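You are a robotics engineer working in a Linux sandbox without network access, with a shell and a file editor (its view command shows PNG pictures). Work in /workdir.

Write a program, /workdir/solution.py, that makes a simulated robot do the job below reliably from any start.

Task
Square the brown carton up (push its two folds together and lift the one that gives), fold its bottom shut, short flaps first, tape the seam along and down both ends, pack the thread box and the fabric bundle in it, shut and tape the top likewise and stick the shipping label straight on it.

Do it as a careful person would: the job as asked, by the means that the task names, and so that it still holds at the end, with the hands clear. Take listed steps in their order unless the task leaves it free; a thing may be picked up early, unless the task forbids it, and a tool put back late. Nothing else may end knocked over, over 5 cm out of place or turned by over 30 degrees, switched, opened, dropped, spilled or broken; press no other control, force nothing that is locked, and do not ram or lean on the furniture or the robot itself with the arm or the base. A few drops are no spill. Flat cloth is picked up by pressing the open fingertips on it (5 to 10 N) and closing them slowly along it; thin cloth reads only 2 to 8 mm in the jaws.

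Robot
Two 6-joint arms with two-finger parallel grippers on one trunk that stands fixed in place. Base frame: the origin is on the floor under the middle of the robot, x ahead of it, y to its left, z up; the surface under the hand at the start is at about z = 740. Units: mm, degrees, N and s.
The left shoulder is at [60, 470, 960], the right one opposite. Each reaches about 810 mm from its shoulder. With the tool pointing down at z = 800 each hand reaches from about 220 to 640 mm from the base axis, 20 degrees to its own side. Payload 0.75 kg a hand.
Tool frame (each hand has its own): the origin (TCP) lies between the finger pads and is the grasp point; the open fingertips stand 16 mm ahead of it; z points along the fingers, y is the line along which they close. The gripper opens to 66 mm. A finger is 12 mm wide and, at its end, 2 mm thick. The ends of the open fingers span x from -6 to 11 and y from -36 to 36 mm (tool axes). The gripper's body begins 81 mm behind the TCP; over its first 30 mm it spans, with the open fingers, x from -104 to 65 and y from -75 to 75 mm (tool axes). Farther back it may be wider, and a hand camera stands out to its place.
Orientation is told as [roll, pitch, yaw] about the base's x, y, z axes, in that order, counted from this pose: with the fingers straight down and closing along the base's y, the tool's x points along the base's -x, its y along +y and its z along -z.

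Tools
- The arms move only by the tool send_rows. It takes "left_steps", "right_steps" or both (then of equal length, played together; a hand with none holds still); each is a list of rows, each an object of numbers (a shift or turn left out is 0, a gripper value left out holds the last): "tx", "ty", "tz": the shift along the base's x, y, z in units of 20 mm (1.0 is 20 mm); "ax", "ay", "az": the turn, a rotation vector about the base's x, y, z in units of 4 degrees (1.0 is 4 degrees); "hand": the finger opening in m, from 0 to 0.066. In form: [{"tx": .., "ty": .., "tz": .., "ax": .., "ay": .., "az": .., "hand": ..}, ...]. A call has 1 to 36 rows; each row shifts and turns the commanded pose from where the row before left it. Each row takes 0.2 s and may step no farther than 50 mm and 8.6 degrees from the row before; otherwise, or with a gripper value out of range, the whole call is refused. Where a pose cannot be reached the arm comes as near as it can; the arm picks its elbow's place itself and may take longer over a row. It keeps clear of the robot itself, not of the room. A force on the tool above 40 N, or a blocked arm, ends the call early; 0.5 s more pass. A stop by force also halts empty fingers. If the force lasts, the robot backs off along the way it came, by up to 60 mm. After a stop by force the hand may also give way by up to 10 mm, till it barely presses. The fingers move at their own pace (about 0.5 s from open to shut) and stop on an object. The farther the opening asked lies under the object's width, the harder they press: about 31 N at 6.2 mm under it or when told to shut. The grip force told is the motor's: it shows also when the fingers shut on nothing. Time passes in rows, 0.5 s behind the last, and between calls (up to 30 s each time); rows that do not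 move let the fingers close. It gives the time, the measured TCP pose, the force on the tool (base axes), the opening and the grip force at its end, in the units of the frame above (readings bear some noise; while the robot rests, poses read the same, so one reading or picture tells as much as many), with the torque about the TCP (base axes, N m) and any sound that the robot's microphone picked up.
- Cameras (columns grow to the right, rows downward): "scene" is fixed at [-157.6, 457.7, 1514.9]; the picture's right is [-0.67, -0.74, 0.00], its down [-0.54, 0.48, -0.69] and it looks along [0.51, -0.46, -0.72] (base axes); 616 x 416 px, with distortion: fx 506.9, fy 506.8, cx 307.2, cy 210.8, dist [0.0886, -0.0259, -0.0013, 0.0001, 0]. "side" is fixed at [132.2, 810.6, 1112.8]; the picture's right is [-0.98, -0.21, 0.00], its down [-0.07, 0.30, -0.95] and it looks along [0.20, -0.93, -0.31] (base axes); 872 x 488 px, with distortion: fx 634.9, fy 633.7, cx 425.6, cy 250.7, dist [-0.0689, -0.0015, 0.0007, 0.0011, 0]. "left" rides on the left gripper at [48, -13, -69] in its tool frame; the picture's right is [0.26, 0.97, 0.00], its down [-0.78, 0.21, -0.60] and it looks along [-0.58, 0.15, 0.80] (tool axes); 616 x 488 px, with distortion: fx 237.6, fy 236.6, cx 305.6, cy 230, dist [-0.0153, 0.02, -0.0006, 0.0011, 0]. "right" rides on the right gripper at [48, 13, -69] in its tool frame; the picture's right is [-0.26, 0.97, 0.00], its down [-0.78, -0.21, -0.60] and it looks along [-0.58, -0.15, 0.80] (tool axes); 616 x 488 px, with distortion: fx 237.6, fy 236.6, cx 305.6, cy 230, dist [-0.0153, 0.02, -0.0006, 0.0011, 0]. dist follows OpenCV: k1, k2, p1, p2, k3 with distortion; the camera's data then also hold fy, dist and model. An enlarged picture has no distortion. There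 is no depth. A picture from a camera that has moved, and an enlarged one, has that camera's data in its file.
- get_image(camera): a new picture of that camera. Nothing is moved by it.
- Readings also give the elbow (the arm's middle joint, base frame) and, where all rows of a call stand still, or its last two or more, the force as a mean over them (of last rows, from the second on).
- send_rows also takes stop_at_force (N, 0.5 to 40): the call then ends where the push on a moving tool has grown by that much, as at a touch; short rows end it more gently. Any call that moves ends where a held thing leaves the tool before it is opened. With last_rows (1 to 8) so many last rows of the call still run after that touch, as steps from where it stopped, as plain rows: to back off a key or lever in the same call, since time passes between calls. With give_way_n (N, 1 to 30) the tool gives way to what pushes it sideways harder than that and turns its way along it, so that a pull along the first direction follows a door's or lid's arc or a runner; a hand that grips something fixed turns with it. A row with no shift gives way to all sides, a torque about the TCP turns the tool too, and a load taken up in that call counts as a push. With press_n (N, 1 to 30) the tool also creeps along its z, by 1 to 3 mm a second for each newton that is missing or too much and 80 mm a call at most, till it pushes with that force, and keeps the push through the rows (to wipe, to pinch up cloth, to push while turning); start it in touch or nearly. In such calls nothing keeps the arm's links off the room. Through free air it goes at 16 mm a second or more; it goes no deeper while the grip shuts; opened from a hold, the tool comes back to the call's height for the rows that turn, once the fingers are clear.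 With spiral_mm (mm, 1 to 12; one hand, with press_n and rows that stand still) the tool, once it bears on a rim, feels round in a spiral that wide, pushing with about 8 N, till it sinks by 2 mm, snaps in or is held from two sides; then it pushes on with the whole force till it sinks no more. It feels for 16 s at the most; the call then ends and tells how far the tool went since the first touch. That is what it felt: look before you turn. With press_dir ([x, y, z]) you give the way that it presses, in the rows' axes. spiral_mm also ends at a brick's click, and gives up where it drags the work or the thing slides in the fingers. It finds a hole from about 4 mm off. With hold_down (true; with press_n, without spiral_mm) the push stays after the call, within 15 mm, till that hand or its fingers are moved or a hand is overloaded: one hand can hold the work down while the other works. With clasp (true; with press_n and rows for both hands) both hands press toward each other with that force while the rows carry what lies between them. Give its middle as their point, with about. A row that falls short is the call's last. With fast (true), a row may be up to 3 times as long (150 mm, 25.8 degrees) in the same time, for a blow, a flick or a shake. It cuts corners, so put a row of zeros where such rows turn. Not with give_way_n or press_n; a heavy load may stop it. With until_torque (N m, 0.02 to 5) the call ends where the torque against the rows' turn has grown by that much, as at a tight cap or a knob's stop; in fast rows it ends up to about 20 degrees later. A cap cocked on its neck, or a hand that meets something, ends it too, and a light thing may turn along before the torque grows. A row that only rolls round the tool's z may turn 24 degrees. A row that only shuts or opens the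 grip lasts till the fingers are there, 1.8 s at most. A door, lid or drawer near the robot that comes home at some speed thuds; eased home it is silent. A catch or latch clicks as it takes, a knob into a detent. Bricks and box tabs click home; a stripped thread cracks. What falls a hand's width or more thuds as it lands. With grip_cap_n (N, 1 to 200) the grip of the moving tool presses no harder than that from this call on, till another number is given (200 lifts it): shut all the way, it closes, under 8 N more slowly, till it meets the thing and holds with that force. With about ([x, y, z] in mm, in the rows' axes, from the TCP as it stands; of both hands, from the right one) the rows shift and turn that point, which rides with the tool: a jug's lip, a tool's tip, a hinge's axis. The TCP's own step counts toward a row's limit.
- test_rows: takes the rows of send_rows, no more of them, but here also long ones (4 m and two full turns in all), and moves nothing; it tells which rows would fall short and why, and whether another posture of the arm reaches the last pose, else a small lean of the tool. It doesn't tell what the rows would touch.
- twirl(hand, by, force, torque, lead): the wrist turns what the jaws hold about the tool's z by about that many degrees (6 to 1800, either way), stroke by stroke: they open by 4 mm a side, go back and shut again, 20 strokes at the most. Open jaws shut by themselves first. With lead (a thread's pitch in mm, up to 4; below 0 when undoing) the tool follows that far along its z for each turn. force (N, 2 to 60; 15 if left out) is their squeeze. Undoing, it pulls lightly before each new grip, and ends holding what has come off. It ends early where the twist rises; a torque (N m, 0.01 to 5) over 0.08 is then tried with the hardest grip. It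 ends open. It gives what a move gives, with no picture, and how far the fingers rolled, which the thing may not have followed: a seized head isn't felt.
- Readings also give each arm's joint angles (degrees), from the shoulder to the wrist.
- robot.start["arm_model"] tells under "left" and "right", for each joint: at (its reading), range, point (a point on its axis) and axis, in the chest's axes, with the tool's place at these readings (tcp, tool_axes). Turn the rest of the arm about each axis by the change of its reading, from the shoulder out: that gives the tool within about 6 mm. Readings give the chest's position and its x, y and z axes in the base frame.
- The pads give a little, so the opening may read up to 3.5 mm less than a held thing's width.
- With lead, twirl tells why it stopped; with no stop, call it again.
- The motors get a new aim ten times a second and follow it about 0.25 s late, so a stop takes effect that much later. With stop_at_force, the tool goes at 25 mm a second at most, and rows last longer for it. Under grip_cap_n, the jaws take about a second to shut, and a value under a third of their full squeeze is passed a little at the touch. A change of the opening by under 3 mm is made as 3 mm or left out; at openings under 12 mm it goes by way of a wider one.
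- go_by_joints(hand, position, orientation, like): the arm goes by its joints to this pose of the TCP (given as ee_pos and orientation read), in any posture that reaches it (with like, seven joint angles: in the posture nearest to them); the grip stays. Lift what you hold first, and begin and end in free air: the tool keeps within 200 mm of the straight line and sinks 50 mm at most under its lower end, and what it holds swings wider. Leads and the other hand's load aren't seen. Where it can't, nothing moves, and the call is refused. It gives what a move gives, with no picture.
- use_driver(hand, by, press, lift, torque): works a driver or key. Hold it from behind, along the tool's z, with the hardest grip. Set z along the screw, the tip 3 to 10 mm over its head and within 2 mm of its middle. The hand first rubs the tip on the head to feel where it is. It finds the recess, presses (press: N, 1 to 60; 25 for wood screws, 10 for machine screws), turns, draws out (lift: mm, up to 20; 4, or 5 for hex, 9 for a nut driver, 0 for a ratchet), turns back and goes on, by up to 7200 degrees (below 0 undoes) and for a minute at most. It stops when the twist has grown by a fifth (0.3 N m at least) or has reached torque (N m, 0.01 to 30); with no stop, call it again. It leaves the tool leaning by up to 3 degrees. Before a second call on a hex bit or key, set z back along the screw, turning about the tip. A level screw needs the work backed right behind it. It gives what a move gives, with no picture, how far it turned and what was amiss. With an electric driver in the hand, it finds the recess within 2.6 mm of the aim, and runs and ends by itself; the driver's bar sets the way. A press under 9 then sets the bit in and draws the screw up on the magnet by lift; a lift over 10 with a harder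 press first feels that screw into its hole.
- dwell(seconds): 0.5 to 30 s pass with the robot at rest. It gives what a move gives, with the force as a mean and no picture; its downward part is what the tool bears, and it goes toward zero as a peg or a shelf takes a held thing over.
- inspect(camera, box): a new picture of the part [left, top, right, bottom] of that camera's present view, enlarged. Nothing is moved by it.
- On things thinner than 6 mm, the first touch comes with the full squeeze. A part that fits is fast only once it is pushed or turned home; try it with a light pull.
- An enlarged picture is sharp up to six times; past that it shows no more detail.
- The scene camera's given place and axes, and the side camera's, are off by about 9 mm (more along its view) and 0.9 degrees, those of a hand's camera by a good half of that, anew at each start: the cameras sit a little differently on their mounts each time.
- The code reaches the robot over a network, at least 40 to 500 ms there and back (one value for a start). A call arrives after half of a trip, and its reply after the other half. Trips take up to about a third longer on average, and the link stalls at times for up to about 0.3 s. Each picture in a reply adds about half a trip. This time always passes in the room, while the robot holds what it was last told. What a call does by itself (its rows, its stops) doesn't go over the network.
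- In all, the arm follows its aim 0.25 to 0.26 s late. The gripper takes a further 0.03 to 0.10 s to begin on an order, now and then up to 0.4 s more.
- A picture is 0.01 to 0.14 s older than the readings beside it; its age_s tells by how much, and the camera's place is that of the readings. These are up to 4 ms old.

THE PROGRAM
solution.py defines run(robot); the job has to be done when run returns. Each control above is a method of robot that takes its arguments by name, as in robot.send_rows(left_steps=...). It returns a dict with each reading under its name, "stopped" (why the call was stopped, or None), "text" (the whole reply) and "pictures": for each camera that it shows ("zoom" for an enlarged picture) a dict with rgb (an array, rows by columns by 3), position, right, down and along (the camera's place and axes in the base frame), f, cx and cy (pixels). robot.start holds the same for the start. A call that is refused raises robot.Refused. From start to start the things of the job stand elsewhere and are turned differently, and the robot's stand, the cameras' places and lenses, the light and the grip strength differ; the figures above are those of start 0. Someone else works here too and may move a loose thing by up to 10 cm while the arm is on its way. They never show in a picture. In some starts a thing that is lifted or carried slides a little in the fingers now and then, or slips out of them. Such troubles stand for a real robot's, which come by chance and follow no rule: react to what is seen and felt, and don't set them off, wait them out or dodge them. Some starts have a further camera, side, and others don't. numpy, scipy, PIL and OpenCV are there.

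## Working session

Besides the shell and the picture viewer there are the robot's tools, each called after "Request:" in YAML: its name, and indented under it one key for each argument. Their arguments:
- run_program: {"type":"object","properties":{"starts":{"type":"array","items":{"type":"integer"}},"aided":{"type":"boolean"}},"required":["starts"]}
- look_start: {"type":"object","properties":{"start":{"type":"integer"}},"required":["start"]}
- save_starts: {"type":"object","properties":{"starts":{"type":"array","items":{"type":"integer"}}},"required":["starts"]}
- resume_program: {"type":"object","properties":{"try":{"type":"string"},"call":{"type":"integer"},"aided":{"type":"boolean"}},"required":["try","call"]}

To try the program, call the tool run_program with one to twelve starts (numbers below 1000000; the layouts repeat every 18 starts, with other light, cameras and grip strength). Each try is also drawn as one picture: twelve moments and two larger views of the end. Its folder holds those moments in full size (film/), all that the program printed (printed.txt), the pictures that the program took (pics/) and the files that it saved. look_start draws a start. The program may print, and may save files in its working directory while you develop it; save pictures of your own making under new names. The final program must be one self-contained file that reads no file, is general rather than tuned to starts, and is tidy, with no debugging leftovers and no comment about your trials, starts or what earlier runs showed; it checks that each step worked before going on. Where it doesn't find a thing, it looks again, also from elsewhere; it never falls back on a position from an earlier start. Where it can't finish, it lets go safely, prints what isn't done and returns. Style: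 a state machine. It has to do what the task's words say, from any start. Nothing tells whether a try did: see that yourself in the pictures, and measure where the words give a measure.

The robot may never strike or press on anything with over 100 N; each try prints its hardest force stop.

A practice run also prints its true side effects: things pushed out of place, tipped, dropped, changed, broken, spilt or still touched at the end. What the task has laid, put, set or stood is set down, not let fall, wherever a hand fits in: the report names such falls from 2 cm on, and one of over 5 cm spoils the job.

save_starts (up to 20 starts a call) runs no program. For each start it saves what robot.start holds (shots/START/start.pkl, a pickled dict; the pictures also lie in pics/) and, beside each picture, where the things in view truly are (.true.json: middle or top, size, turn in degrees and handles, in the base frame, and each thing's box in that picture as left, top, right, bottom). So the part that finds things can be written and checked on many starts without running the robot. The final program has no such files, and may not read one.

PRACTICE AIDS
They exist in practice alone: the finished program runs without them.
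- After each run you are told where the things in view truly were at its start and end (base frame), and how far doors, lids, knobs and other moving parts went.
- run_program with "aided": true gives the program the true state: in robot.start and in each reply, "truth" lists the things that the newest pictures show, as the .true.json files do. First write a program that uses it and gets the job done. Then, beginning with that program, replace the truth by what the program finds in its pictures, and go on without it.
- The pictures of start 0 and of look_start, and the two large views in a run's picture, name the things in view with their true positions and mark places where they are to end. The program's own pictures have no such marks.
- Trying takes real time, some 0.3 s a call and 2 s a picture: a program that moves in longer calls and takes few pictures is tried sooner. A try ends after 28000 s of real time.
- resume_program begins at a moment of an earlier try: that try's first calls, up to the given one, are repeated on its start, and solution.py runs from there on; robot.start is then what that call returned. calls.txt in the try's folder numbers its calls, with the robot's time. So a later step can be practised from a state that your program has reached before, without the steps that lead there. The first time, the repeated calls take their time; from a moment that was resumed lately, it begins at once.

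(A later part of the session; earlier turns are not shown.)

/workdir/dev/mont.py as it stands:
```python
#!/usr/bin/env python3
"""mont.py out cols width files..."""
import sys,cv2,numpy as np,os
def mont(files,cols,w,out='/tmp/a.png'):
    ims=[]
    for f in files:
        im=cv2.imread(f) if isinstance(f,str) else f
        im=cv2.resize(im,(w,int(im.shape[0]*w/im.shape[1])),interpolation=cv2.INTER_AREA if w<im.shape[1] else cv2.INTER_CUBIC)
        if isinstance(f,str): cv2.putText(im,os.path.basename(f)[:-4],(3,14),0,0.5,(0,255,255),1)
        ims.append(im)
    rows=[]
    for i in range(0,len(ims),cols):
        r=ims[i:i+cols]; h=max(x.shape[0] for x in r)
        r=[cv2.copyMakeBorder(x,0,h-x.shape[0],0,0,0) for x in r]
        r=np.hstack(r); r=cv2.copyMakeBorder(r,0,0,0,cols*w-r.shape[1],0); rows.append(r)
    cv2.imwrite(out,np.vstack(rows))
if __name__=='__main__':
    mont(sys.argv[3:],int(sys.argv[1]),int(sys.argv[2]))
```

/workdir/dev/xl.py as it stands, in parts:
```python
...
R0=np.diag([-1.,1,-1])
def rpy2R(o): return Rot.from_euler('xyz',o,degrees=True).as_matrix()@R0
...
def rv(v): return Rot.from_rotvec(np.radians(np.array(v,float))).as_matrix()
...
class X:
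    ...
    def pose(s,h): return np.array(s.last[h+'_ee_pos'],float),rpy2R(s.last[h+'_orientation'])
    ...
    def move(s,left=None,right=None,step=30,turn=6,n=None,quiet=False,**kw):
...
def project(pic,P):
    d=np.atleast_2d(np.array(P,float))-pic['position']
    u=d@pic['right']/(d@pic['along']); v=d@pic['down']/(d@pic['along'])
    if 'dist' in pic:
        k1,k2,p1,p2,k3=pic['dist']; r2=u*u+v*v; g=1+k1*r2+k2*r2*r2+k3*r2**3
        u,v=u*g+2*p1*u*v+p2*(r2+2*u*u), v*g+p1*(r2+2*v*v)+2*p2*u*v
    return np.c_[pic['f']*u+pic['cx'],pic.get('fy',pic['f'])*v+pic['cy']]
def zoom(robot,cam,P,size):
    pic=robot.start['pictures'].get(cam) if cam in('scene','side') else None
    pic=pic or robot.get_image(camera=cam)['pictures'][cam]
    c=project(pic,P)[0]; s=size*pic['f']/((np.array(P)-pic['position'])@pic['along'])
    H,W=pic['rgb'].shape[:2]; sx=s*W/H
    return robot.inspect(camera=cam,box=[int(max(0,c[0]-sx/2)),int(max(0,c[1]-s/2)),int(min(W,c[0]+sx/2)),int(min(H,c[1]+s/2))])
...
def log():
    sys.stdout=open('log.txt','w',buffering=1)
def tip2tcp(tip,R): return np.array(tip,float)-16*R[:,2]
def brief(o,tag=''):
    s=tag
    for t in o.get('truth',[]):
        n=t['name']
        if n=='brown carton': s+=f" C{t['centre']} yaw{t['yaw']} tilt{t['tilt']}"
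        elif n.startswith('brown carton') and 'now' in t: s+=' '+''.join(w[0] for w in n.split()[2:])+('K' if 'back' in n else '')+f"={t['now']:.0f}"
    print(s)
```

View /tmp/a.png

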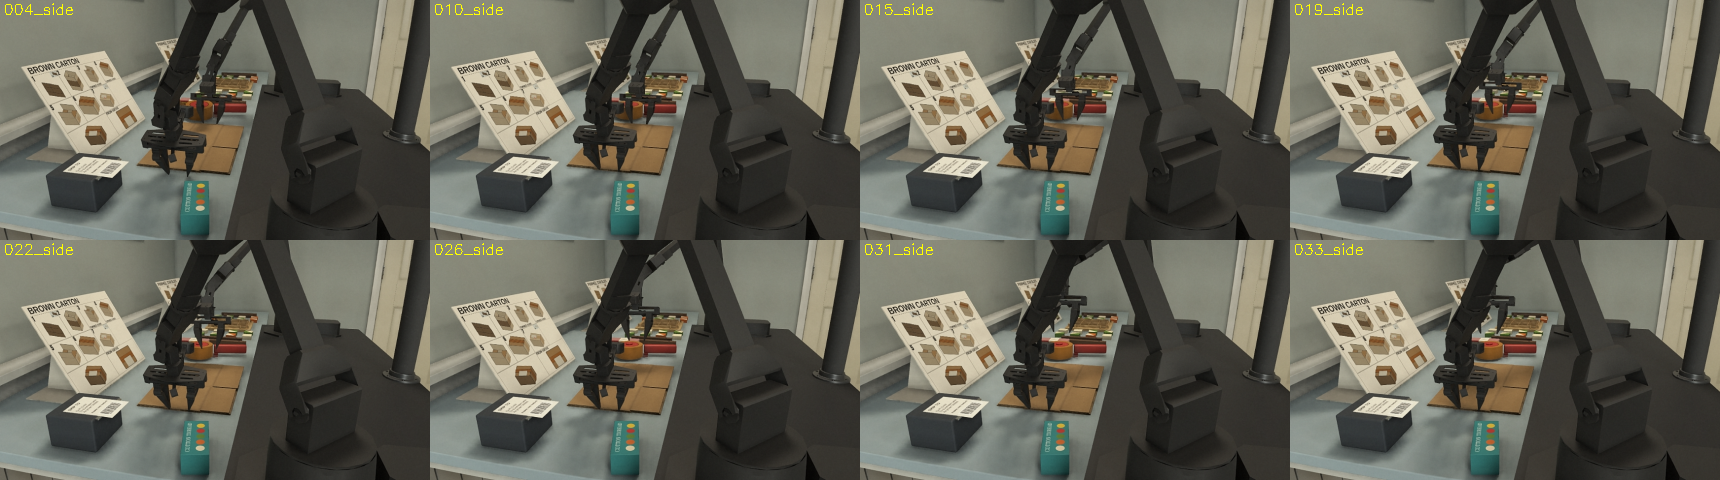

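```bash
cd /workdir; cat > dev/kin.py <<'E'
import numpy as np
from scipy.spatial.transform import Rotation as Rot
def Rx(a): c,s=np.cos(a),np.sin(a); return np.array([[1,0,0],[0,c,-s],[0,s,c]])
def Ry(a): c,s=np.cos(a),np.sin(a); return np.array([[c,0,s],[0,1,0],[-s,0,c]])
def Rz(a): c,s=np.cos(a),np.sin(a); return np.array([[c,-s,0],[s,c,0],[0,0,1]])
SG={'left':-1.,'right':1.}
TOOL=np.array([[0,0,1.],[0,1,0],[-1,0,0]])  # link frame (x along) -> tool axes
LIM=np.array([[-175,175],[-104,70],[2,178],[-175,175],[-105,126],[-175,175.]])
def q6(o,h):
    q=o[h+'_joint angles']; return np.array(q[:2]+q[3:],float)
def fk(h,q,full=False):
    s=SG[h]; a=np.radians(q)
    p0=np.array([60,-s*470,960.])
    A=Rz(s*a[0]); B=A@Ry(a[1]); e=p0+B@[60,0,300]
    C=B@Ry(a[2]-np.pi/2); w=e+C@[300,0,0]
    D=C@Rx(s*a[3]); E=D@Ry(a[4]); F=E@Rx(s*a[5])
    p=w+F@[199.7,0,0]; R=F@TOOL
    if not full: return p,R
    ax=[s*A[:,2],A[:,1],A[:,1],s*C[:,0],D[:,1],s*E[:,0]]; pt=[p0,p0,e,w,w,w]
    J=np.array([np.r_[np.cross(a_,p-b_)/1000,a_] for a_,b_ in zip(ax,pt)]).T
    return p,R,J,e,w
def ik(h,p,R,near=None):
    s=SG[h]; F=R@TOOL.T; w=np.array(p)-199.7*F[:,0]-[60,-s*470,960.]
    yaw=np.arctan2(w[1],w[0]); r=np.hypot(w[0],w[1]); d=np.hypot(r,w[2]); L=np.hypot(60,300)
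    c=(L*L+d*d-300**2)/(2*L*d)
    if abs(c)>1: return None
    up=np.arctan2(w[2],r)+np.arccos(c)
    a1=np.pi/2-up-np.arctan2(60,300)
    e=L*np.array([np.cos(up),np.sin(up)]); pitch=-np.arctan2(w[2]-e[1],r-e[0])
    a2=pitch-a1+np.pi/2
    M=(Rz(yaw)@Ry(pitch)).T@F
    a4=np.arccos(np.clip(M[0,0],-1,1)); a3=np.arctan2(M[1,0],-M[2,0]); a5=np.arctan2(M[0,1],M[0,2])
    wrap=lambda x:(x+180)%360-180
    qa=np.degrees([s*yaw,a1,a2,s*a3,a4,s*a5]); qb=qa.copy(); qb[3]=wrap(qa[3]+180); qb[4]=-qa[4]; qb[5]=wrap(qa[5]+180)
    if near is None: return qa
    return qa if np.abs(qa-near).sum()<=np.abs(qb-near).sum() else qb
E
cat > /tmp/t.py <<'E'
import sys; sys.path.insert(0,'/workdir/dev')
from xl import *; from kin import *
import pickle,glob
from scipy.optimize import least_squares
for i in range(18):
    s=pickle.load(open(f'shots/{i}/start.pkl','rb'))
    for h in('left','right'):
        q=q6(s,h); p,R=fk(h,q); Rm=rpy2R(s[h+'_orientation']); pm=np.array(s[h+'_ee_pos'])
        pic=s['pictures'][h]
        Rc=np.c_[pic['right'],pic['down'],pic['along']]
        out=f"{i} {h[0]} fkerr {p-pm} cam {Rm.T@(pic['position']-pm)} {np.round(Rm.T@pic['along'],2).tolist()} f {pic['f']} {pic['rgb'].shape[:2]}"
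        th=json.load(open(f'shots/{i}/pics/000_{h}.true.json'))['things']
        obs=[]
        for t in th:
            if 'size' in t and 'box' in t and len(t['size'])==3 and t['name']!='leaflet':
                c=np.array([[a,b,c] for a in(-.5,.5) for b in(-.5,.5) for c in(-.5,.5)])*t['size']
                obs.append((c@rv([0,0,t['yaw']]).T+t['centre'],t['box']))
        def res(v):
            Q=rv(Rm@v[:3])@Rc; pc=dict(pic,position=pic['position']+Rm@v[3:],right=Q[:,0],down=Q[:,1],along=Q[:,2])
            r=[]
            for P,b in obs:
                uv=project(pc,P); m=np.r_[uv.min(0),uv.max(0)]
                r+=[(m[k]-b[k]) for k in range(4) if 1<b[k]<(614,486)[k%2]]
            return np.r_[r,v[3:]*0.05]
        f=least_squares(res,np.zeros(6),loss='soft_l1')
        print(out,'rot',f.x[:3],'pos',f.x[3:],'n',len(f.fun)-3,'rms %.1f'%np.sqrt(np.mean(f.fun**2)))
E
python3 /tmp/t.py
```

```text
0 l fkerr [ 0.5 -0.1 -0. ] cam [ 46.8 -12.8 -68.8] [-0.58, 0.15, 0.8] f 237.6 (488, 616) rot [ 23.    5.7 -12.5] pos [-16.6 100.5 -54.2] n 11 rms 34.0
0 r fkerr [ 0.5  0.  -0.2] cam [ 47.7  12.1 -68.4] [-0.58, -0.15, 0.8] f 237.6 (488, 616) rot [-7.7  6.3  0.3] pos [ -33.4    9.2 -137.8] n 13 rms 28.1
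1 l fkerr [-0.  -0.7  0.4] cam [ 47.1 -12.9 -69. ] [-0.58, 0.15, 0.8] f 237.6 (488, 616) rot [-0.8  3.1 -1.8] pos [ -3.9   1.9 -14.9] n 8 rms 0.3
1 r fkerr [-0.5  0.5 -0.3] cam [ 48.   12.5 -68.6] [-0.58, -0.15, 0.8] f 237.6 (488, 616) rot [ 2.7 -1.6 -0.4] pos [ 4.7 -6.8 -5.2] n 3 rms 5.9
2 l fkerr [ 0.2 -0.6 -0.2] cam [ 47.6 -13.9 -68.3] [-0.58, 0.15, 0.8] f 237.6 (488, 616) rot [15.5 -0.3 -0.1] pos [  6.4  82.1 -15.5] n 16 rms 2.7
2 r fkerr [0.5 0.6 0.1] cam [ 48.   12.4 -68.4] [-0.58, -0.15, 0.8] f 237.6 (488, 616) rot [-7.2 -5.5 -8. ] pos [  23.2 -112.5    7.1] n 14 rms 22.4
3 l fkerr [-0.  -0.2 -0.1] cam [ 48.7 -12.8 -68.7] [-0.58, 0.15, 0.8] f 237.6 (488, 616) rot [15.5  4.   4.8] pos [-10.7 111.7 -30.5] n 15 rms 34.8
3 r fkerr [-0.1  0.5 -0.1] cam [ 48.4  13.1 -68.6] [-0.58, -0.15, 0.8] f 237.6 (488, 616) rot [ 2.8  4.7 -5.3] pos [ -8.   -5.9 -34.9] n 11 rms 12.8
4 l fkerr [ 0.1 -0.6  0.4] cam [ 48.1 -13.6 -68.5] [-0.58, 0.15, 0.8] f 237.6 (488, 616) rot [8.3 2.  2. ] pos [  1.4  66.9 -19.8] n 16 rms 3.1
4 r fkerr [0.4 0.1 0. ] cam [ 48.4  12.6 -68.6] [-0.58, -0.15, 0.8] f 237.6 (488, 616) rot [ 9.4 19.4 -2.7] pos [-94.3 132.5 -22. ] n 11 rms 8.8
5 l fkerr [0.5 0.1 0.2] cam [ 46.8 -12.4 -68.6] [-0.58, 0.15, 0.8] f 237.6 (488, 616) rot [ 8.7 -1.3 -0.2] pos [-12.1  71.2  -3.9] n 11 rms 1.6
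5 r fkerr [-0.1  0.5 -0.1] cam [ 47.6  12.2 -68.5] [-0.58, -0.15, 0.8] f 237.6 (488, 616) rot [10.  11.6 -6.8] pos [-16.2  64.3 -17.1] n 11 rms 24.8
6 l fkerr [ 0.2 -0.2  0.4] cam [ 47.4 -11.9 -68.7] [-0.58, 0.15, 0.8] f 237.6 (488, 616) rot [ 2.8  2.9 -3.4] pos [ 7.2 -2.2 -3.9] n 8 rms 0.2
6 r fkerr [-0.2  0.2 -0.3] cam [ 47.5  12.4 -68.6] [-0.58, -0.15, 0.8] f 237.6 (488, 616) rot [ 11.2 -20.6  11.7] pos [ 89.7 121.7 174.2] n 10 rms 28.3
7 l fkerr [ 0.4 -0.4 -0.3] cam [ 47.9 -13.3 -68.3] [-0.58, 0.15, 0.8] f 237.6 (488, 616) rot [ 8.7  4.  -2.1] pos [ -1.   49.9 -36.9] n 16 rms 3.7
7 r fkerr [-0.   0.5  0.3] cam [ 48.4  12.7 -68.6] [-0.58, -0.15, 0.8] f 237.6 (488, 616) rot [0.1 1.1 0.5] pos [  2.3 -14.9   5.6] n 15 rms 21.4
8 l fkerr [ 0.2 -0.6 -0.1] cam [ 48.6 -13.2 -68.5] [-0.58, 0.15, 0.8] f 237.6 (488, 616) rot [18.  -1.8  5.4] pos [18.2 99.9 -3.8] n 15 rms 33.7
8 r fkerr [0.7 0.3 0.2] cam [ 48.2  13.  -68.5] [-0.58, -0.15, 0.8] f 237.6 (488, 616) rot [-5.1  9.6 -2.3] pos [  -8.6   30.1 -114.4] n 8 rms 2.6
9 l fkerr [ 0.8 -0.3 -0. ] cam [ 48.  -11.9 -68.6] [-0.58, 0.15, 0.8] f 237.6 (488, 616) rot [-1.9 -2.5  1.1] pos [ 2.5 -5.4 -3.4] n 12 rms 2.0
9 r fkerr [ 0.   0.1 -0. ] cam [ 47.9  13.  -68.4] [-0.58, -0.15, 0.8] f 237.6 (488, 616) rot [ 6.7 -1.3  0.7] pos [ -6.7 100.3 -40.9] n 11 rms 25.8
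10 l fkerr [ 0.4 -0.1  0.1] cam [ 47.  -12.5 -68.6] [-0.58, 0.15, 0.8] f 237.6 (488, 616) rot [11.   2.8 -1.1] pos [ 23.8  65.  -33.1] n 16 rms 3.9
10 r fkerr [ 0.3  0.2 -0.2] cam [ 47.6  12.5 -68.4] [-0.58, -0.15, 0.8] f 237.6 (488, 616) rot [ 6.4 15.1  3. ] pos [-65.6 117.1 -57.2] n 11 rms 20.0
11 l fkerr [ 0.1 -0.5 -0.4] cam [ 48.8 -12.7 -68.5] [-0.58, 0.15, 0.8] f 237.6 (488, 616) rot [ 2.7  3.3 -4.3] pos [ 0.5 10.1 -9.6] n 12 rms 1.9
11 r fkerr [ 0.7 -0.  -0.8] cam [ 47.8  13.2 -68.2] [-0.58, -0.15, 0.8] f 237.6 (488, 616) rot [-0.3  3.5  1.5] pos [-31.4  72.9 -34.6] n 11 rms 40.3
12 l fkerr [ 0.3 -0.2  0.1] cam [ 47.1 -12.5 -68.6] [-0.58, 0.15, 0.8] f 237.6 (488, 616) rot [ 7.5 -3.5  1.2] pos [ 8.8 50.5 -4.5] n 16 rms 3.4
12 r fkerr [-0.1  0.2 -0.2] cam [ 47.3  12.1 -68.7] [-0.58, -0.15, 0.8] f 237.6 (488, 616) rot [-1.1 24.3 -2.1] pos [-136.7  -97.5 -163.8] n 11 rms 20.4
13 l fkerr [ 0.2 -0.2 -0.2] cam [ 47.4 -13.1 -68.6] [-0.58, 0.15, 0.8] f 237.6 (488, 616) rot [-3.8  1.5  1. ] pos [ -5.4 -15.3 -19.2] n 8 rms 3.9
13 r fkerr [0.2 0.4 0.2] cam [ 47.7  12.5 -68.7] [-0.58, -0.15, 0.8] f 237.6 (488, 616) rot [-1.1 -1.4 -5. ] pos [  8.  -27.2   0.4] n 11 rms 12.2
14 l fkerr [ 0.1 -0.7 -0. ] cam [ 48.8 -12.6 -68.5] [-0.58, 0.15, 0.8] f 237.6 (488, 616) rot [ 0.8  9.9 -7.2] pos [-64.1 -34.5 -55.4] n 16 rms 5.8
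14 r fkerr [ 0.3  0.4 -0.3] cam [ 48.1  13.  -68.3] [-0.58, -0.15, 0.8] f 237.6 (488, 616) rot [-1.6 -5.6  6.1] pos [42.5 13.8 27.8] n 17 rms 17.6
15 l fkerr [-0.1 -0.3 -0.1] cam [ 47.3 -12.5 -68.7] [-0.58, 0.15, 0.8] f 237.6 (488, 616) rot [ 3.   2.8 -1.7] pos [ 4.1 -4.2 -9.8] n 8 rms 0.3
15 r fkerr [ 0.3  0.4 -0.1] cam [ 47.5  12.2 -68.9] [-0.58, -0.15, 0.8] f 237.6 (488, 616) rot [ 2.6 -5.4  2.8] pos [46.9 42.   0.2] n 10 rms 21.5
16 l fkerr [ 0.  -0.3 -0.1] cam [ 47.5 -11.9 -68.7] [-0.58, 0.15, 0.8] f 237.6 (488, 616) rot [11.5  3.   8.6] pos [ 21.3 110.1 -23.7] n 11 rms 31.7
16 r fkerr [ 0.2  0.2 -0.2] cam [ 47.3  12.6 -68.6] [-0.58, -0.15, 0.8] f 237.6 (488, 616) rot [-10.9  23.9  23.7] pos [-367.8   47.1 -214.5] n 8 rms 7.1
17 l fkerr [ 0.2 -0.4  0.3] cam [ 48.7 -11.9 -68.1] [-0.58, 0.15, 0.8] f 237.6 (488, 616) rot [ 9.9 -2.2  4.7] pos [ 11.1  92.9 -12.1] n 16 rms 2.8
17 r fkerr [ 0.4  0.5 -0.2] cam [ 47.3  12.7 -68.5] [-0.58, -0.15, 0.8] f 237.6 (488, 616) rot [-3.   3.2 -2.3] pos [-12.2 -60.8 -34. ] n 14 rms 17.9
```

```bash
cd /workdir; cat >> dev/xl.py <<'E'
import pickle
class Rec:
    """wraps the robot, pickles every call"""
    def __init__(s,r):
        s._r=r; s.start=r.start; s.Refused=r.Refused; s._f=open('calls.pkl','wb'); s._n=0
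        s._put('start',{},r.start)
    def _put(s,name,kw,o):
        c={k:v for k,v in o.items() if k!='pictures'}
        c['pictures']={k:{a:b for a,b in p.items() if a!='rgb'} for k,p in o.get('pictures',{}).items()}
        pickle.dump((name,kw,c),s._f); s._f.flush()
    def __getattr__(s,name):
        def f(**kw):
            o=getattr(s._r,name)(**kw); s._n+=1; s._put(name,kw,o); return o
        return f
def load(d):
    out=[]; f=open(d+'/calls.pkl','rb')
    while True:
        try: out.append(pickle.load(f))
        except EOFError: return out
def _show(s,tag=''):
    o=s.last; t=f"{tag}#{getattr(s.r,'_n','')}"
    for h in('left','right'):
        p=np.array(o[h+'_ee_pos'])
        t+=f" {h[0]} {np.round(p).astype(int)} e{np.round(p-s.cmd[h][0]).astype(int)} F{np.round(o[h+'_ft_force']).astype(int)} g{o[h+'_grip_width']:.0f}"
    print(' '.join(t.split()),o['stopped'] or '')
X.show=_show
E
cat > solution.py <<'E'
import sys; sys.path.insert(0,'/workdir/dev')
from xl import *
import time
def run(robot):
    log(); robot=Rec(robot); t0=time.time()
    x=X(robot)
    RL=rv([-10,0,0])@rv([0,0,-90])@R0
    RR=rv([10,0,0])@rv([0,0,90])@R0
    x.move(left=(tip2tcp([345,132,790],RL),RL,50),right=(tip2tcp([345,-260,790],RR),RR,50))
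    x.move(left=(tip2tcp([345,132,733],RL),RL,50),right=(tip2tcp([345,-260,733],RR),RR,50),step=8)
    for d in (15,25,35):
        x.move(left=(tip2tcp([345,132-d,733],RL),RL,50),right=(tip2tcp([345,-260+d,733],RR),RR,50),step=4)
    brief(robot.get_image(camera='side'))
    for a in (5,10,20,30,45,60,75,90):
        c,s=np.cos(np.radians(a)),np.sin(np.radians(a))
        x.move(right=(tip2tcp([345,-95-150*c+20,738+150*s],RR),RR,50),step=6)
        brief(robot.get_image(camera='side'),str(a))
    print(time.time()-t0)
E
```

```text
(no output)
```

Request:
run_program:
  starts: [0]
  aided: true

```text
start 0: the program ran to its end; ended at 25 s after 22 calls; force stops 1, the hardest at 40 N; side effects: none; picture: runs/006_start0/film.png
truly, at the start (base frame, mm): brown carton middle [345.0, 10.0, 742.0], turned -90.0 degrees; thread box middle [261.0, 295.0, 762.0], turned -78.0 degrees; brown carton inside top [300.0, 10.0, 818.0], turned -90.0 degrees; fabric bundle middle [465.0, -490.0, 759.0], turned 2.0 degrees; shipping label middle [485.0, 275.0, 815.0], turned -90.0 degrees; label feeder middle [511.0, 275.0, 777.0], turned -90.0 degrees; brown carton back wall middle [345.0, -140.0, 751.0], turned to 178.0 degrees (shut 90.0, open 0.0); brown carton back bottom flap middle [256.0, -140.0, 751.0], turned to 0.0 degrees (shut 90.0, open 0.0); brown carton back top flap middle [434.0, -140.0, 751.0], turned to 0.0 degrees (shut 90.0, open 0.0); brown carton left top flap middle [430.0, 40.0, 748.0], turned to 0.0 degrees (shut 90.0, open 0.0); brown carton front bottom flap middle [256.0, 10.0, 742.0], turned to 0.0 degrees (shut 90.0, open 0.0); brown carton left wall middle [345.0, 40.0, 748.0], turned to 2.0 degrees (shut 90.0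, open 0.0); brown carton front top flap middle [434.0, 10.0, 742.0], turned to 0.0 degrees (shut 90.0, open 0.0); brown carton left bottom flap middle [260.0, 40.0, 748.0], turned to 0.0 degrees (shut 90.0, open 0.0); red tape gun middle [374.0, -366.0, 769.0], turned 10.0 degrees; leaflet middle [704.0, -65.0, 873.0], turned -90.0 degrees
truly, at the end (base frame, mm): brown carton middle [350.0, 9.0, 742.0], turned -91.0 degrees; thread box middle [261.0, 295.0, 762.0], turned -78.0 degrees; brown carton inside top [305.0, 10.0, 818.0], turned -91.0 degrees; fabric bundle middle [465.0, -490.0, 759.0], turned 2.0 degrees; shipping label middle [485.0, 275.0, 815.0], turned -90.0 degrees; brown carton left wall middle [350.0, 40.0, 748.0], turned to 2.0 degrees (shut 90.0, open 0.0); brown carton left top flap middle [435.0, 38.0, 748.0], turned to -0.1 degrees (shut 90.0, open 0.0); brown carton left bottom flap middle [265.0, 41.0, 748.0], turned to 0.0 degrees (shut 90.0, open 0.0); brown carton front top flap middle [438.0, 8.0, 742.0], turned to 0.5 degrees (shut 90.0, open 0.0); brown carton front bottom flap middle [261.0, 11.0, 742.0], turned to 0.0 degrees (shut 90.0, open 0.0); brown carton back wall middle [346.0, -140.0, 751.0], turned to 178.0 degrees (shut 90.0, open 0.0); brown carton back top flap middle [435.0, -142.0, 751.0], turned to -0.0 degrees (shut 90.0, open 0.0); brown carton back bottom flap middle [258.0, -139.0, 751.0], turned to 0.0 degrees (shut 90.0, open 0.0); label feeder middle [511.0, 275.0, 777.0], turned -90.0 degrees; red tape gun middle [374.0, -366.0, 769.0], turned 10.0 degrees; leaflet middle [704.0, -65.0, 873.0], turned -90.0 degrees
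truly, parts that move: brown carton back wall turns from 90 (shut) to 0 (open) degrees: 178 at the start, 178 to 178 on the way, 178 at the end; brown carton back bottom flap turns from 90 (shut) to 0 (open) degrees: 0 at the start, 0 to 0 on the way, 0 at the end; brown carton back top flap turns from 90 (shut) to 0 (open) degrees: 0 at the start, 0 to 0 on the way, -0 at the end; brown carton left top flap turns from 90 (shut) to 0 (open) degrees: 0 at the start, -0.1 to 0 on the way, -0.1 at the end; brown carton front bottom flap turns from 90 (shut) to 0 (open) degrees: 0 at the start, 0 to 0 on the way, 0 at the end; brown carton left wall turns from 90 (shut) to 0 (open) degrees: 2 at the start, 2 to 2 on the way, 2 at the end; brown carton front top flap turns from 90 (shut) to 0 (open) degrees: 0 at the start, 0 to 0.5 on the way, 0.5 at the end; brown carton left bottom flap turns from 90 (shut) to 0 (open) degrees: 0 at the start, 0 to 0 on the way, 0 at the end
```

```bash
cd /workdir/runs; cd $(ls -d 0* | tail -1); cat log.txt | cut -c1-170;  ../../dev/mont.py 4 430 $(ls pics/*side.png | tail -8)
```

```text
#1 l [345 137 813] e[0 2 7] F[ 2 -2 4] g50 r [ 345 -261 815] e[0 2 9] F[2 2 5] g50 
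#2 l [345 136 756] e[0 1 8] F[1 1 7] g50 r [ 345 -262 758] e[0 1 9] F[-1 1 10] g50 
#3 l [348 127 756] e[3 7 8] F[-6 11 6] g50 r [ 346 -257 758] e[ 1 -9 9] F[ -8 -11 6] g50 
#4 l [349 120 756] e[ 4 10 8] F[-7 17 11] g50 r [ 347 -251 758] e[ 2 -14 10] F[-11 -24 20] g50 
#5 l [353 120 756] e[ 8 20 7] F[ 7 -6 4] g50 r [ 347 -251 758] e[ 2 -24 10] F[1 0 6] g49 stopped in row 3 (right hand): the force on the tool passed its limit at 40 N (th
 C[349.0, 10.0, 742.0] yaw-91.0 tilt0 lw=2 bwK=178 ltf=-0 lbf=0 btfK=-0 ftf=0 bbfK=0 fbf=0
#7 l [353 120 756] e[ 8 20 8] F[ 2 -1 1] g50 r [ 344 -253 768] e[ -1 -26 1] F[ 3 1 -8] g50 
5 C[350.0, 9.0, 742.0] yaw-91.0 tilt0 lw=2 bwK=178 ltf=-0 lbf=0 ftf=0 fbf=0 bbfK=0 btfK=-0
#9 l [353 120 756] e[ 8 20 8] F[ 3 -1 0] g50 r [ 343 -253 780] e[ -2 -27 0] F[-3 -2 -8] g50 
10 C[350.0, 9.0, 742.0] yaw-91.0 tilt0 lw=2 bwK=178 ltf=-0 lbf=0 ftf=0 fbf=0 bbfK=0 btfK=-0
#11 l [353 120 756] e[ 8 20 8] F[ 1 -1 -1] g50 r [ 343 -246 804] e[ -2 -27 -1] F[-2 -3 -8] g50 
20 C[350.0, 9.0, 742.0] yaw-91.0 tilt0 lw=2 ltf=-0 lbf=0 bwK=178 ftf=0 fbf=0 bbfK=0 btfK=-0
#13 l [352 120 756] e[ 8 20 8] F[ 3 -1 -1] g50 r [ 344 -234 828] e[ -1 -26 -1] F[-3 -2 -8] g50 
30 C[350.0, 9.0, 742.0] yaw-91.0 tilt0 lw=2 ltf=-0 lbf=0 bwK=178 ftf=0 fbf=0 bbfK=0 btfK=-0
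#15 l [352 120 756] e[ 7 20 8] F[ 2 -2 -1] g50 r [ 345 -210 857] e[ 0 -26 -3] F[ 0 -1 -8] g50 
45 C[350.0, 9.0, 742.0] yaw-91.0 tilt0 lw=2 ltf=-0 lbf=0 bwK=178 ftf=0 fbf=0 btfK=-0 bbfK=0
#17 l [352 120 756] e[ 7 20 8] F[ 2 -1 0] g50 r [ 347 -179 885] e[ 2 -26 2] F[-6 -4 -5] g50 
60 C[350.0, 9.0, 742.0] yaw-91.0 tilt0 lw=2 ltf=-0 lbf=0 bwK=178 ftf=0 fbf=0 btfK=-0 bbfK=0
#19 l [352 120 756] e[ 7 20 8] F[ 1 -1 0] g50 r [ 348 -141 907] e[ 3 -25 8] F[ -9 -10 -2] g50 
75 C[350.0, 9.0, 742.0] yaw-91.0 tilt0 lw=2 ltf=-0 lbf=0 ftf=0 fbf=0 bwK=178 btfK=-0 bbfK=0
#21 l [352 120 756] e[ 7 20 8] F[ 1 -1 0] g50 r [ 349 -103 911] e[ 4 -25 7] F[ -8 -11 -2] g50 
90 C[350.0, 9.0, 742.0] yaw-91.0 tilt0 lw=2 ltf=-0 lbf=0 ftf=0 fbf=0 bwK=178 btfK=-0 bbfK=0
44.92232060432434
```

View /tmp/a.png

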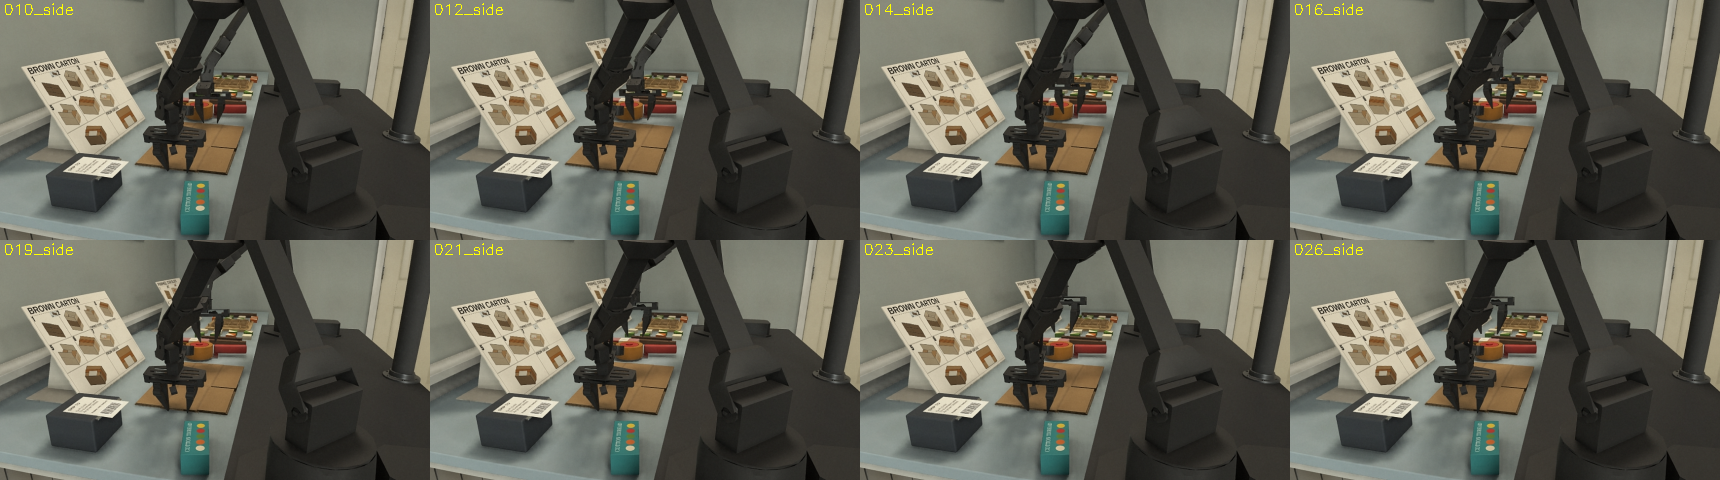

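```bash
cd /workdir; cat > /tmp/t.py <<'E'
import sys; sys.path.insert(0,'/workdir/dev')
from xl import *; from kin import *
np.set_printoptions(precision=2)
L=load(sys.argv[1])
cmd={h:[np.array(L[0][2][h+'_ee_pos']),rpy2R(L[0][2][h+'_orientation'])] for h in SG}
for n,kw,o in L[1:]:
    if n!='send_rows': continue
    for h in SG:
        for r in kw.get(h+'_steps',[]):
            cmd[h][0]=cmd[h][0]+20*np.array([r[k] for k in('tx','ty','tz')]); cmd[h][1]=rv(4*np.array([r[k] for k in('ax','ay','az')]))@cmd[h][1]
        q=q6(o,h); qm=ik(h,o[h+'_ee_pos'],rpy2R(o[h+'_orientation']),q); qc=ik(h,*cmd[h],q)
        J=fk(h,q,True)[2]; tau=J.T@np.r_[o[h+'_ft_force'],o[h+'_ft_torque']]
        print(h[0],'dq',qm-qc,'tau',tau, 'k',tau[:3]/np.radians(qm-qc)[:3])
    if o['stopped']: print(o['text'][:600]); break
E
python3 /tmp/t.py runs/006_start0
```

```text
l dq [-0.64 -1.09  0.29  1.47  0.88 -1.32] tau [ 0.1  -1.87 -1.68  0.02 -0.23 -0.08] k [  -8.83   97.74 -326.02]
r dq [-0.22 -1.06 -0.8   0.61  2.44 -0.52] tau [ 0.26 -1.88 -2.17  0.19 -0.4  -0.06] k [-66.75 102.01 154.78]
l dq [-0.56 -1.16  0.33  1.68  0.98 -1.74] tau [-0.59 -2.89 -1.48 -0.09  0.03 -0.01] k [  60.39  143.   -259.13]
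r dq [-0.37 -1.3  -0.51  0.4   2.63 -0.43] tau [ 0.35 -3.43 -1.54  0.21  0.21  0.  ] k [-55.16 150.39 171.11]
l dq [-1.29 -1.53  1.2   1.54  0.41 -1.5 ] tau [-1.05 -0.42  3.41 -0.4   1.79  0.03] k [ 46.7   15.82 163.38]
r dq [-1.68 -1.83  0.61  0.28  2.05 -0.04] tau [-1.4   0.02  4.34 -0.56  1.84  0.02] k [ 47.77  -0.49 407.96]
l dq [-1.65 -1.62  1.39  1.43  0.53 -1.67] tau [-2.67 -1.74  4.34 -0.85  2.54  0.19] k [ 92.85  61.26 179.05]
r dq [-2.33 -1.98  0.86  0.16  2.23 -0.69] tau [-4.93 -3.27  5.83 -1.56  2.61  0.27] k [121.14  94.67 388.2 ]
l dq [-2.57 -2.26  2.72  0.8  -0.12 -1.94] tau [-0.76 -3.31 -4.52  0.02 -1.74  0.06] k [ 17.03  84.04 -95.2 ]
r dq [-3.67 -2.42  1.76  0.28  2.47 -2.09] tau [-0.32 -2.75 -1.81  0.02 -0.65  0.04] k [  4.95  65.12 -59.06]
t: 9.8
left_ee_pos: [352.8, 119.7, 756.1]
left_orientation: [-0.3, -10.1, -88.7]
left_ft_force: [7.3, -6.3, 3.6]
left_ft_torque: [0.32, 0.07, 0.05]
left_grip_width: 49.9
left_grasp_force: 0.1
left_joint angles: [47.1, 35.5, 0.0, 100.7, 11.5, 37.0, -50.5]
left_elbow: [212.0, 307.0, 1169.1]
right_ee_pos: [347.3, -251.3, 758.4]
right_orientation: [1.5, -9.7, 88.3]
right_ft_force: [0.9, 0.0, 6.2]
right_ft_torque: [-0.05, -0.46, -0.12]
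right_grip_width: 49.2
right_grasp_force: 0.0
right_joint angles: [32.4, 25.1, 0.0, 121.7, 17.8, 30.1, -71.2]
right_elbow: [213.1, -373.0, 1206.0]
left joints allow 
```

```bash
cd /workdir; cat >> dev/xl.py <<'E'
def _rel(s,left=None,right=None,n=None,step=10,**kw):
    """relative move: (shift, rotvec deg, hand)"""
    t={}
    for h,v in(('left',left),('right',right)):
        if v is None: continue
        v=(tuple(v)+(None,None))[:3]
        t[h]=(s.cmd[h][0]+np.array(v[0] if v[0] is not None else [0,0,0.]), rv(v[1])@s.cmd[h][1] if v[1] is not None else None, v[2])
    return s.move(**t,n=n,step=step,**kw)
X.rel=_rel
def _sync(s,h=None):
    for k in([h] if h else('left','right')): s.cmd[k]=list(s.pose(k))
X.sync=_sync
E
cat > solution.py <<'E'
import sys; sys.path.insert(0,'/workdir/dev')
from xl import *
import time
def run(robot):
    log(); robot=Rec(robot); t0=time.time()
    x=X(robot)
    x.rel(right=([0,0,3],),n=8,press_n=15,press_dir=[0,1,0]); print(x.last['text'][-400:])
    brief(robot.get_image(camera='side'))
    for i in range(4):
        x.rel(right=([0,0,10],),n=4,press_n=15,press_dir=[0,1,0])
        brief(robot.get_image(camera='side'))
    print(time.time()-t0)
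E
```

```text
(no output)
```

Request:
resume_program:
  try: "006_start0"
  call: 3
  aided: true

```text
start 0: the program ran to its end; ended at 16 s after 10 calls; force stops 0; side effects: mo carton is still touched; mo carton right is still touched; mo carton left is still touched; mo carton back is still touched; picture: runs/007_start0/film.png
truly, at the start (base frame, mm): brown carton middle [345.0, 10.0, 742.0], turned -90.0 degrees; thread box middle [261.0, 295.0, 762.0], turned -78.0 degrees; brown carton inside top [300.0, 10.0, 818.0], turned -90.0 degrees; fabric bundle middle [465.0, -490.0, 759.0], turned 2.0 degrees; shipping label middle [485.0, 275.0, 815.0], turned -90.0 degrees; label feeder middle [511.0, 275.0, 777.0], turned -90.0 degrees; brown carton back wall middle [345.0, -140.0, 751.0], turned to 178.0 degrees (shut 90.0, open 0.0); brown carton back bottom flap middle [256.0, -140.0, 751.0], turned to 0.0 degrees (shut 90.0, open 0.0); brown carton back top flap middle [434.0, -140.0, 751.0], turned to 0.0 degrees (shut 90.0, open 0.0); brown carton left top flap middle [430.0, 40.0, 748.0], turned to 0.0 degrees (shut 90.0, open 0.0); brown carton front bottom flap middle [256.0, 10.0, 742.0], turned to 0.0 degrees (shut 90.0, open 0.0); brown carton left wall middle [345.0, 40.0, 748.0], turned to 2.0 degrees (shut 90.0, open 0.0); brown carton front top flap middle [434.0, 10.0, 742.0], turned to 0.0 degrees (shut 90.0, open 0.0); brown carton left bottom flap middle [260.0, 40.0, 748.0], turned to 0.0 degrees (shut 90.0, open 0.0); red tape gun middle [374.0, -366.0, 769.0], turned 10.0 degrees; leaflet middle [704.0, -65.0, 873.0], turned -90.0 degrees
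truly, at the end (base frame, mm): brown carton middle [341.0, 22.0, 746.0], turned -91.0 degrees; thread box middle [261.0, 295.0, 762.0], turned -78.0 degrees; brown carton inside top [296.0, 26.0, 823.0], turned -91.0 degrees; fabric bundle middle [465.0, -490.0, 759.0], turned 2.0 degrees; shipping label middle [485.0, 275.0, 815.0], turned -90.0 degrees; brown carton left wall middle [341.0, 53.0, 751.0], turned to 2.0 degrees (shut 90.0, open 0.0); brown carton right wall middle [338.0, -157.0, 756.0], turned to 2.0 degrees (shut 90.0, open 0.0); brown carton left top flap middle [426.0, 52.0, 751.0], turned to 0.0 degrees (shut 90.0, open 0.0); brown carton back wall middle [339.0, -127.0, 761.0], turned to 178.0 degrees (shut 90.0, open 0.0); brown carton right top flap middle [423.0, -159.0, 756.0], turned to 0.1 degrees (shut 90.0, open 0.0); brown carton right bottom flap middle [253.0, -156.0, 756.0], turned to -0.0 degrees (shut 90.0, open 0.0); brown carton left bottom flap middle [256.0, 54.0, 751.0], turned to 0.0 degrees (shut 90.0, open 0.0); brown carton front top flap middle [430.0, 21.0, 746.0], turned to 0.2 degrees (shut 90.0, open 0.0); red tape gun middle [374.0, -366.0, 769.0], turned 10.0 degrees; brown carton back top flap middle [427.0, -128.0, 761.0], turned to 0.0 degrees (shut 90.0, open 0.0); brown carton back bottom flap middle [250.0, -126.0, 761.0], turned to 0.0 degrees (shut 90.0, open 0.0)
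truly, parts that move: brown carton back wall turns from 90 (shut) to 0 (open) degrees: 178 at the start, 178 to 178 on the way, 178 at the end; brown carton back bottom flap turns from 90 (shut) to 0 (open) degrees: 0 at the start, 0 to 0 on the way, 0 at the end; brown carton back top flap turns from 90 (shut) to 0 (open) degrees: 0 at the start, 0 to 0 on the way, 0 at the end; brown carton left top flap turns from 90 (shut) to 0 (open) degrees: 0 at the start, 0 to 0 on the way, 0 at the end; brown carton front bottom flap turns from 90 (shut) to 0 (open) degrees: 0 at the start, 0 to 0 on the way, -0 at the end; brown carton left wall turns from 90 (shut) to 0 (open) degrees: 2 at the start, 2 to 2 on the way, 2 at the end; brown carton front top flap turns from 90 (shut) to 0 (open) degrees: 0 at the start, 0 to 0.2 on the way, 0.2 at the end; brown carton left bottom flap turns from 90 (shut) to 0 (open) degrees: 0 at the start, 0 to 0 on the way, 0 at the end
```

```bash
cd /workdir/runs; cd $(ls -d 0* | tail -1); pwd; cat log.txt | cut -c1-170;  ../../dev/mont.py 4 430 $(ls pics/*side.png | tail -4)
```

```text
/workdir/runs/007_start0
#1 l [347 125 756] e[ 0 -2 0] F[-6 12 8] g50 r [ 346 -246 758] e[ 0 11 -3] F[ -9 -20 12] g50 
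right_ft_force: [-9.1, -19.8, 11.5]
right_ft_torque: [-0.09, -0.54, -0.34]
right_grip_width: 49.9
right_grasp_force: 0.1
right_joint angles: [33.4, 25.2, 0.0, 121.5, 17.8, 29.9, -70.4]
right_elbow: [212.1, -369.9, 1206.3]
right joints allow a turn about the tool's z of: [240.0, -100.0]
chest position: [-0.3, -0.2, 960.0]
chest axes: [[1.0, 0.0, 0.0002], [0.0, 1.0, 0.0001], [-0.0002, -0.0001, 1.0]]
 C[348.0, 15.0, 742.0] yaw-91.0 tilt0 lw=2 bwK=178 lbf=0 ltf=0 fbf=0 btfK=0 bbfK=0 ftf=0
#3 l [349 127 756] e[1 0 0] F[-4 14 11] g50 r [ 341 -243 760] e[ -5 13 -12] F[ -6 -17 1] g50 
 C[344.0, 17.0, 742.0] yaw-91.0 tilt0 lw=2 bwK=178 ltf=0 lbf=0 ftf=0 btfK=0 bbfK=0 fbf=-0
#5 l [351 129 756] e[3 2 0] F[-3 15 12] g50 r [ 338 -241 762] e[ -8 16 -19] F[ -4 -17 -6] g50 
 C[341.0, 19.0, 742.0] yaw-91.0 tilt0 lw=2 bwK=178 ltf=0 lbf=0 ftf=0 btfK=0 bbfK=0 fbf=-0
#7 l [352 131 756] e[5 4 0] F[-2 16 14] g50 r [ 337 -238 766] e[ -9 18 -25] F[ -3 -20 -8] g50 
 C[340.0, 21.0, 743.0] yaw-91.0 tilt1 lw=2 ltf=0 bwK=178 lbf=0 ftf=0 btfK=0 bbfK=0 fbf=-0
#9 l [354 132 756] e[6 5 0] F[-1 16 14] g50 r [ 338 -237 775] e[ -8 20 -26] F[ -4 -24 -8] g50 
 C[341.0, 22.0, 746.0] yaw-91.0 tilt2 lw=2 ltf=0 bwK=178 lbf=0 ftf=0 btfK=0 bbfK=0 fbf=-0
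24.816019773483276
```

View /tmp/a.png

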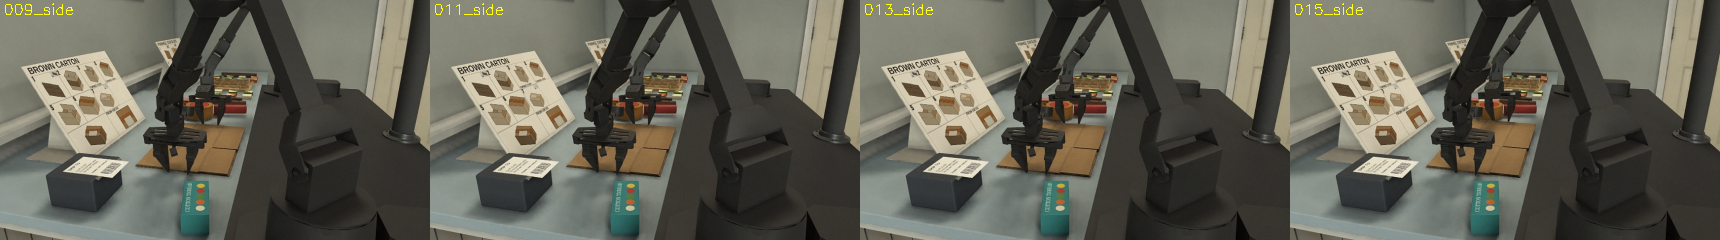

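```bash
cd /workdir; tail -3 runs/007_start0/calls.txt; cat > solution.py <<'E'
import sys; sys.path.insert(0,'/workdir/dev')
from xl import *
import time
def run(robot):
    log(); robot=Rec(robot); t0=time.time()
    x=X(robot)
    zoom(robot,'left',[345,125,745],60)
    zoom(robot,'right',[345,-235,765],60)
    for f in (18,22,26,30):
        x.rel(right=([0,0,6],),n=8,press_n=f,press_dir=[0,1,0])
        brief(robot.get_image(camera='side'))
    print(time.time()-t0)
E
```

```text
11 14.4 s get_image
12 15.8 s send_rows
13 15.9 s get_image
```

Request:
resume_program:
  try: "007_start0"
  call: 13
  aided: true

```text
start 0: the program ran to its end; ended at 25 s after 12 calls; force stops 1, the hardest at 40 N; side effects: mo carton is still touched; picture: runs/008_start0/film.png
truly, at the start (base frame, mm): brown carton middle [345.0, 10.0, 742.0], turned -90.0 degrees; thread box middle [261.0, 295.0, 762.0], turned -78.0 degrees; brown carton inside top [300.0, 10.0, 818.0], turned -90.0 degrees; fabric bundle middle [465.0, -490.0, 759.0], turned 2.0 degrees; shipping label middle [485.0, 275.0, 815.0], turned -90.0 degrees; label feeder middle [511.0, 275.0, 777.0], turned -90.0 degrees; brown carton back wall middle [345.0, -140.0, 751.0], turned to 178.0 degrees (shut 90.0, open 0.0); brown carton back bottom flap middle [256.0, -140.0, 751.0], turned to 0.0 degrees (shut 90.0, open 0.0); brown carton back top flap middle [434.0, -140.0, 751.0], turned to 0.0 degrees (shut 90.0, open 0.0); brown carton left top flap middle [430.0, 40.0, 748.0], turned to 0.0 degrees (shut 90.0, open 0.0); brown carton front bottom flap middle [256.0, 10.0, 742.0], turned to 0.0 degrees (shut 90.0, open 0.0); brown carton left wall middle [345.0, 40.0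, 748.0], turned to 2.0 degrees (shut 90.0, open 0.0); brown carton front top flap middle [434.0, 10.0, 742.0], turned to 0.0 degrees (shut 90.0, open 0.0); brown carton left bottom flap middle [260.0, 40.0, 748.0], turned to 0.0 degrees (shut 90.0, open 0.0); red tape gun middle [374.0, -366.0, 769.0], turned 10.0 degrees; leaflet middle [704.0, -65.0, 873.0], turned -90.0 degrees
truly, at the end (base frame, mm): brown carton middle [343.0, 25.0, 742.0], turned -91.0 degrees; thread box middle [261.0, 295.0, 762.0], turned -78.0 degrees; brown carton inside top [298.0, 26.0, 818.0], turned -91.0 degrees; fabric bundle middle [465.0, -490.0, 759.0], turned 2.0 degrees; shipping label middle [485.0, 275.0, 815.0], turned -90.0 degrees; brown carton left wall middle [343.0, 55.0, 748.0], turned to 2.0 degrees (shut 90.0, open 0.0); brown carton right wall middle [339.0, -155.0, 744.0], turned to 2.0 degrees (shut 90.0, open 0.0); brown carton left top flap middle [428.0, 54.0, 748.0], turned to 0.0 degrees (shut 90.0, open 0.0); brown carton back wall middle [340.0, -125.0, 751.0], turned to 178.0 degrees (shut 90.0, open 0.0); brown carton right top flap middle [424.0, -156.0, 744.0], turned to 0.1 degrees (shut 90.0, open 0.0); brown carton left bottom flap middle [258.0, 57.0, 748.0], turned to 0.0 degrees (shut 90.0, open 0.0); brown carton right bottom flap middle [254.0, -153.0, 744.0], turned to -0.0 degrees (shut 90.0, open 0.0); brown carton front top flap middle [431.0, 24.0, 742.0], turned to 0.1 degrees (shut 90.0, open 0.0); red tape gun middle [374.0, -366.0, 769.0], turned 10.0 degrees; brown carton back top flap middle [428.0, -126.0, 751.0], turned to 0.1 degrees (shut 90.0, open 0.0); brown carton back bottom flap middle [251.0, -123.0, 751.0], turned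 to 0.0 degrees (shut 90.0, open 0.0)
truly, parts that move: brown carton back wall turns from 90 (shut) to 0 (open) degrees: 178 at the start, 166.3 to 178 on the way, 178 at the end; brown carton back bottom flap turns from 90 (shut) to 0 (open) degrees: 0 at the start, 0 to 0 on the way, 0 at the end; brown carton back top flap turns from 90 (shut) to 0 (open) degrees: 0 at the start, 0 to 0.1 on the way, 0.1 at the end; brown carton left top flap turns from 90 (shut) to 0 (open) degrees: 0 at the start, 0 to 0 on the way, 0 at the end; brown carton front bottom flap turns from 90 (shut) to 0 (open) degrees: 0 at the start, 0 to 0 on the way, -0 at the end; brown carton left wall turns from 90 (shut) to 0 (open) degrees: 2 at the start, 2 to 13.7 on the way, 2 at the end; brown carton front top flap turns from 90 (shut) to 0 (open) degrees: 0 at the start, 0 to 0.2 on the way, 0.1 at the end; brown carton left bottom flap turns from 90 (shut) to 0 (open) degrees: 0 at the start, 0 to 0 on the way, 0 at the end
```

```bash
cd /workdir/runs; cd $(ls -d 0* | tail -1); pwd; cat log.txt | cut -c1-170;  ../../dev/mont.py 3 560 pics/*zoom.png $(ls pics/*side.png | tail -1)
```

```text
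/workdir/runs/008_start0
#5 l [354 132 756] e[0 0 0] F[-1 16 13] g50 r [ 339 -236 780] e[ 1 1 -1] F[ -2 -28 -9] g50 
 C[341.0, 23.0, 747.0] yaw-91.0 tilt3 lw=2 rw=2 ltf=0 bwK=178 rtf=0 rbf=-0 lbf=0 ftf=0 btfK=0 bbfK=0
#7 l [354 133 756] e[0 0 0] F[-1 19 16] g50 r [ 340 -234 785] e[ 1 3 -2] F[ -6 -32 -6] g50 
 C[341.0, 23.0, 742.0] yaw-91.0 tilt0 lw=12 rw=12 ltf=0 bwK=168 rtf=0 rbf=-0 lbf=0 ftf=0 btfK=0 bbfK=0
#9 l [354 134 756] e[1 1 0] F[-2 20 17] g50 r [ 342 -232 791] e[ 3 5 -2] F[ -6 -38 -3] g50 
 C[342.0, 24.0, 742.0] yaw-91.0 tilt0 lw=14 rw=14 ltf=0 bwK=166 rtf=0 rbf=-0 lbf=0 ftf=0 btfK=0 bbfK=0
#11 l [355 135 756] e[2 3 0] F[-5 4 1] g50 r [ 344 -232 794] e[ 5 5 -5] F[3 2 0] g50 stopped in row 4 (right hand): the force on the tool passed its limit at 40 N (the re
 C[343.0, 25.0, 743.0] yaw-91.0 tilt1 lw=2 rw=2 ltf=0 bwK=178 rtf=0 lbf=0 rbf=-0 ftf=0 btfK=0 bbfK=0
29.00371289253235
```

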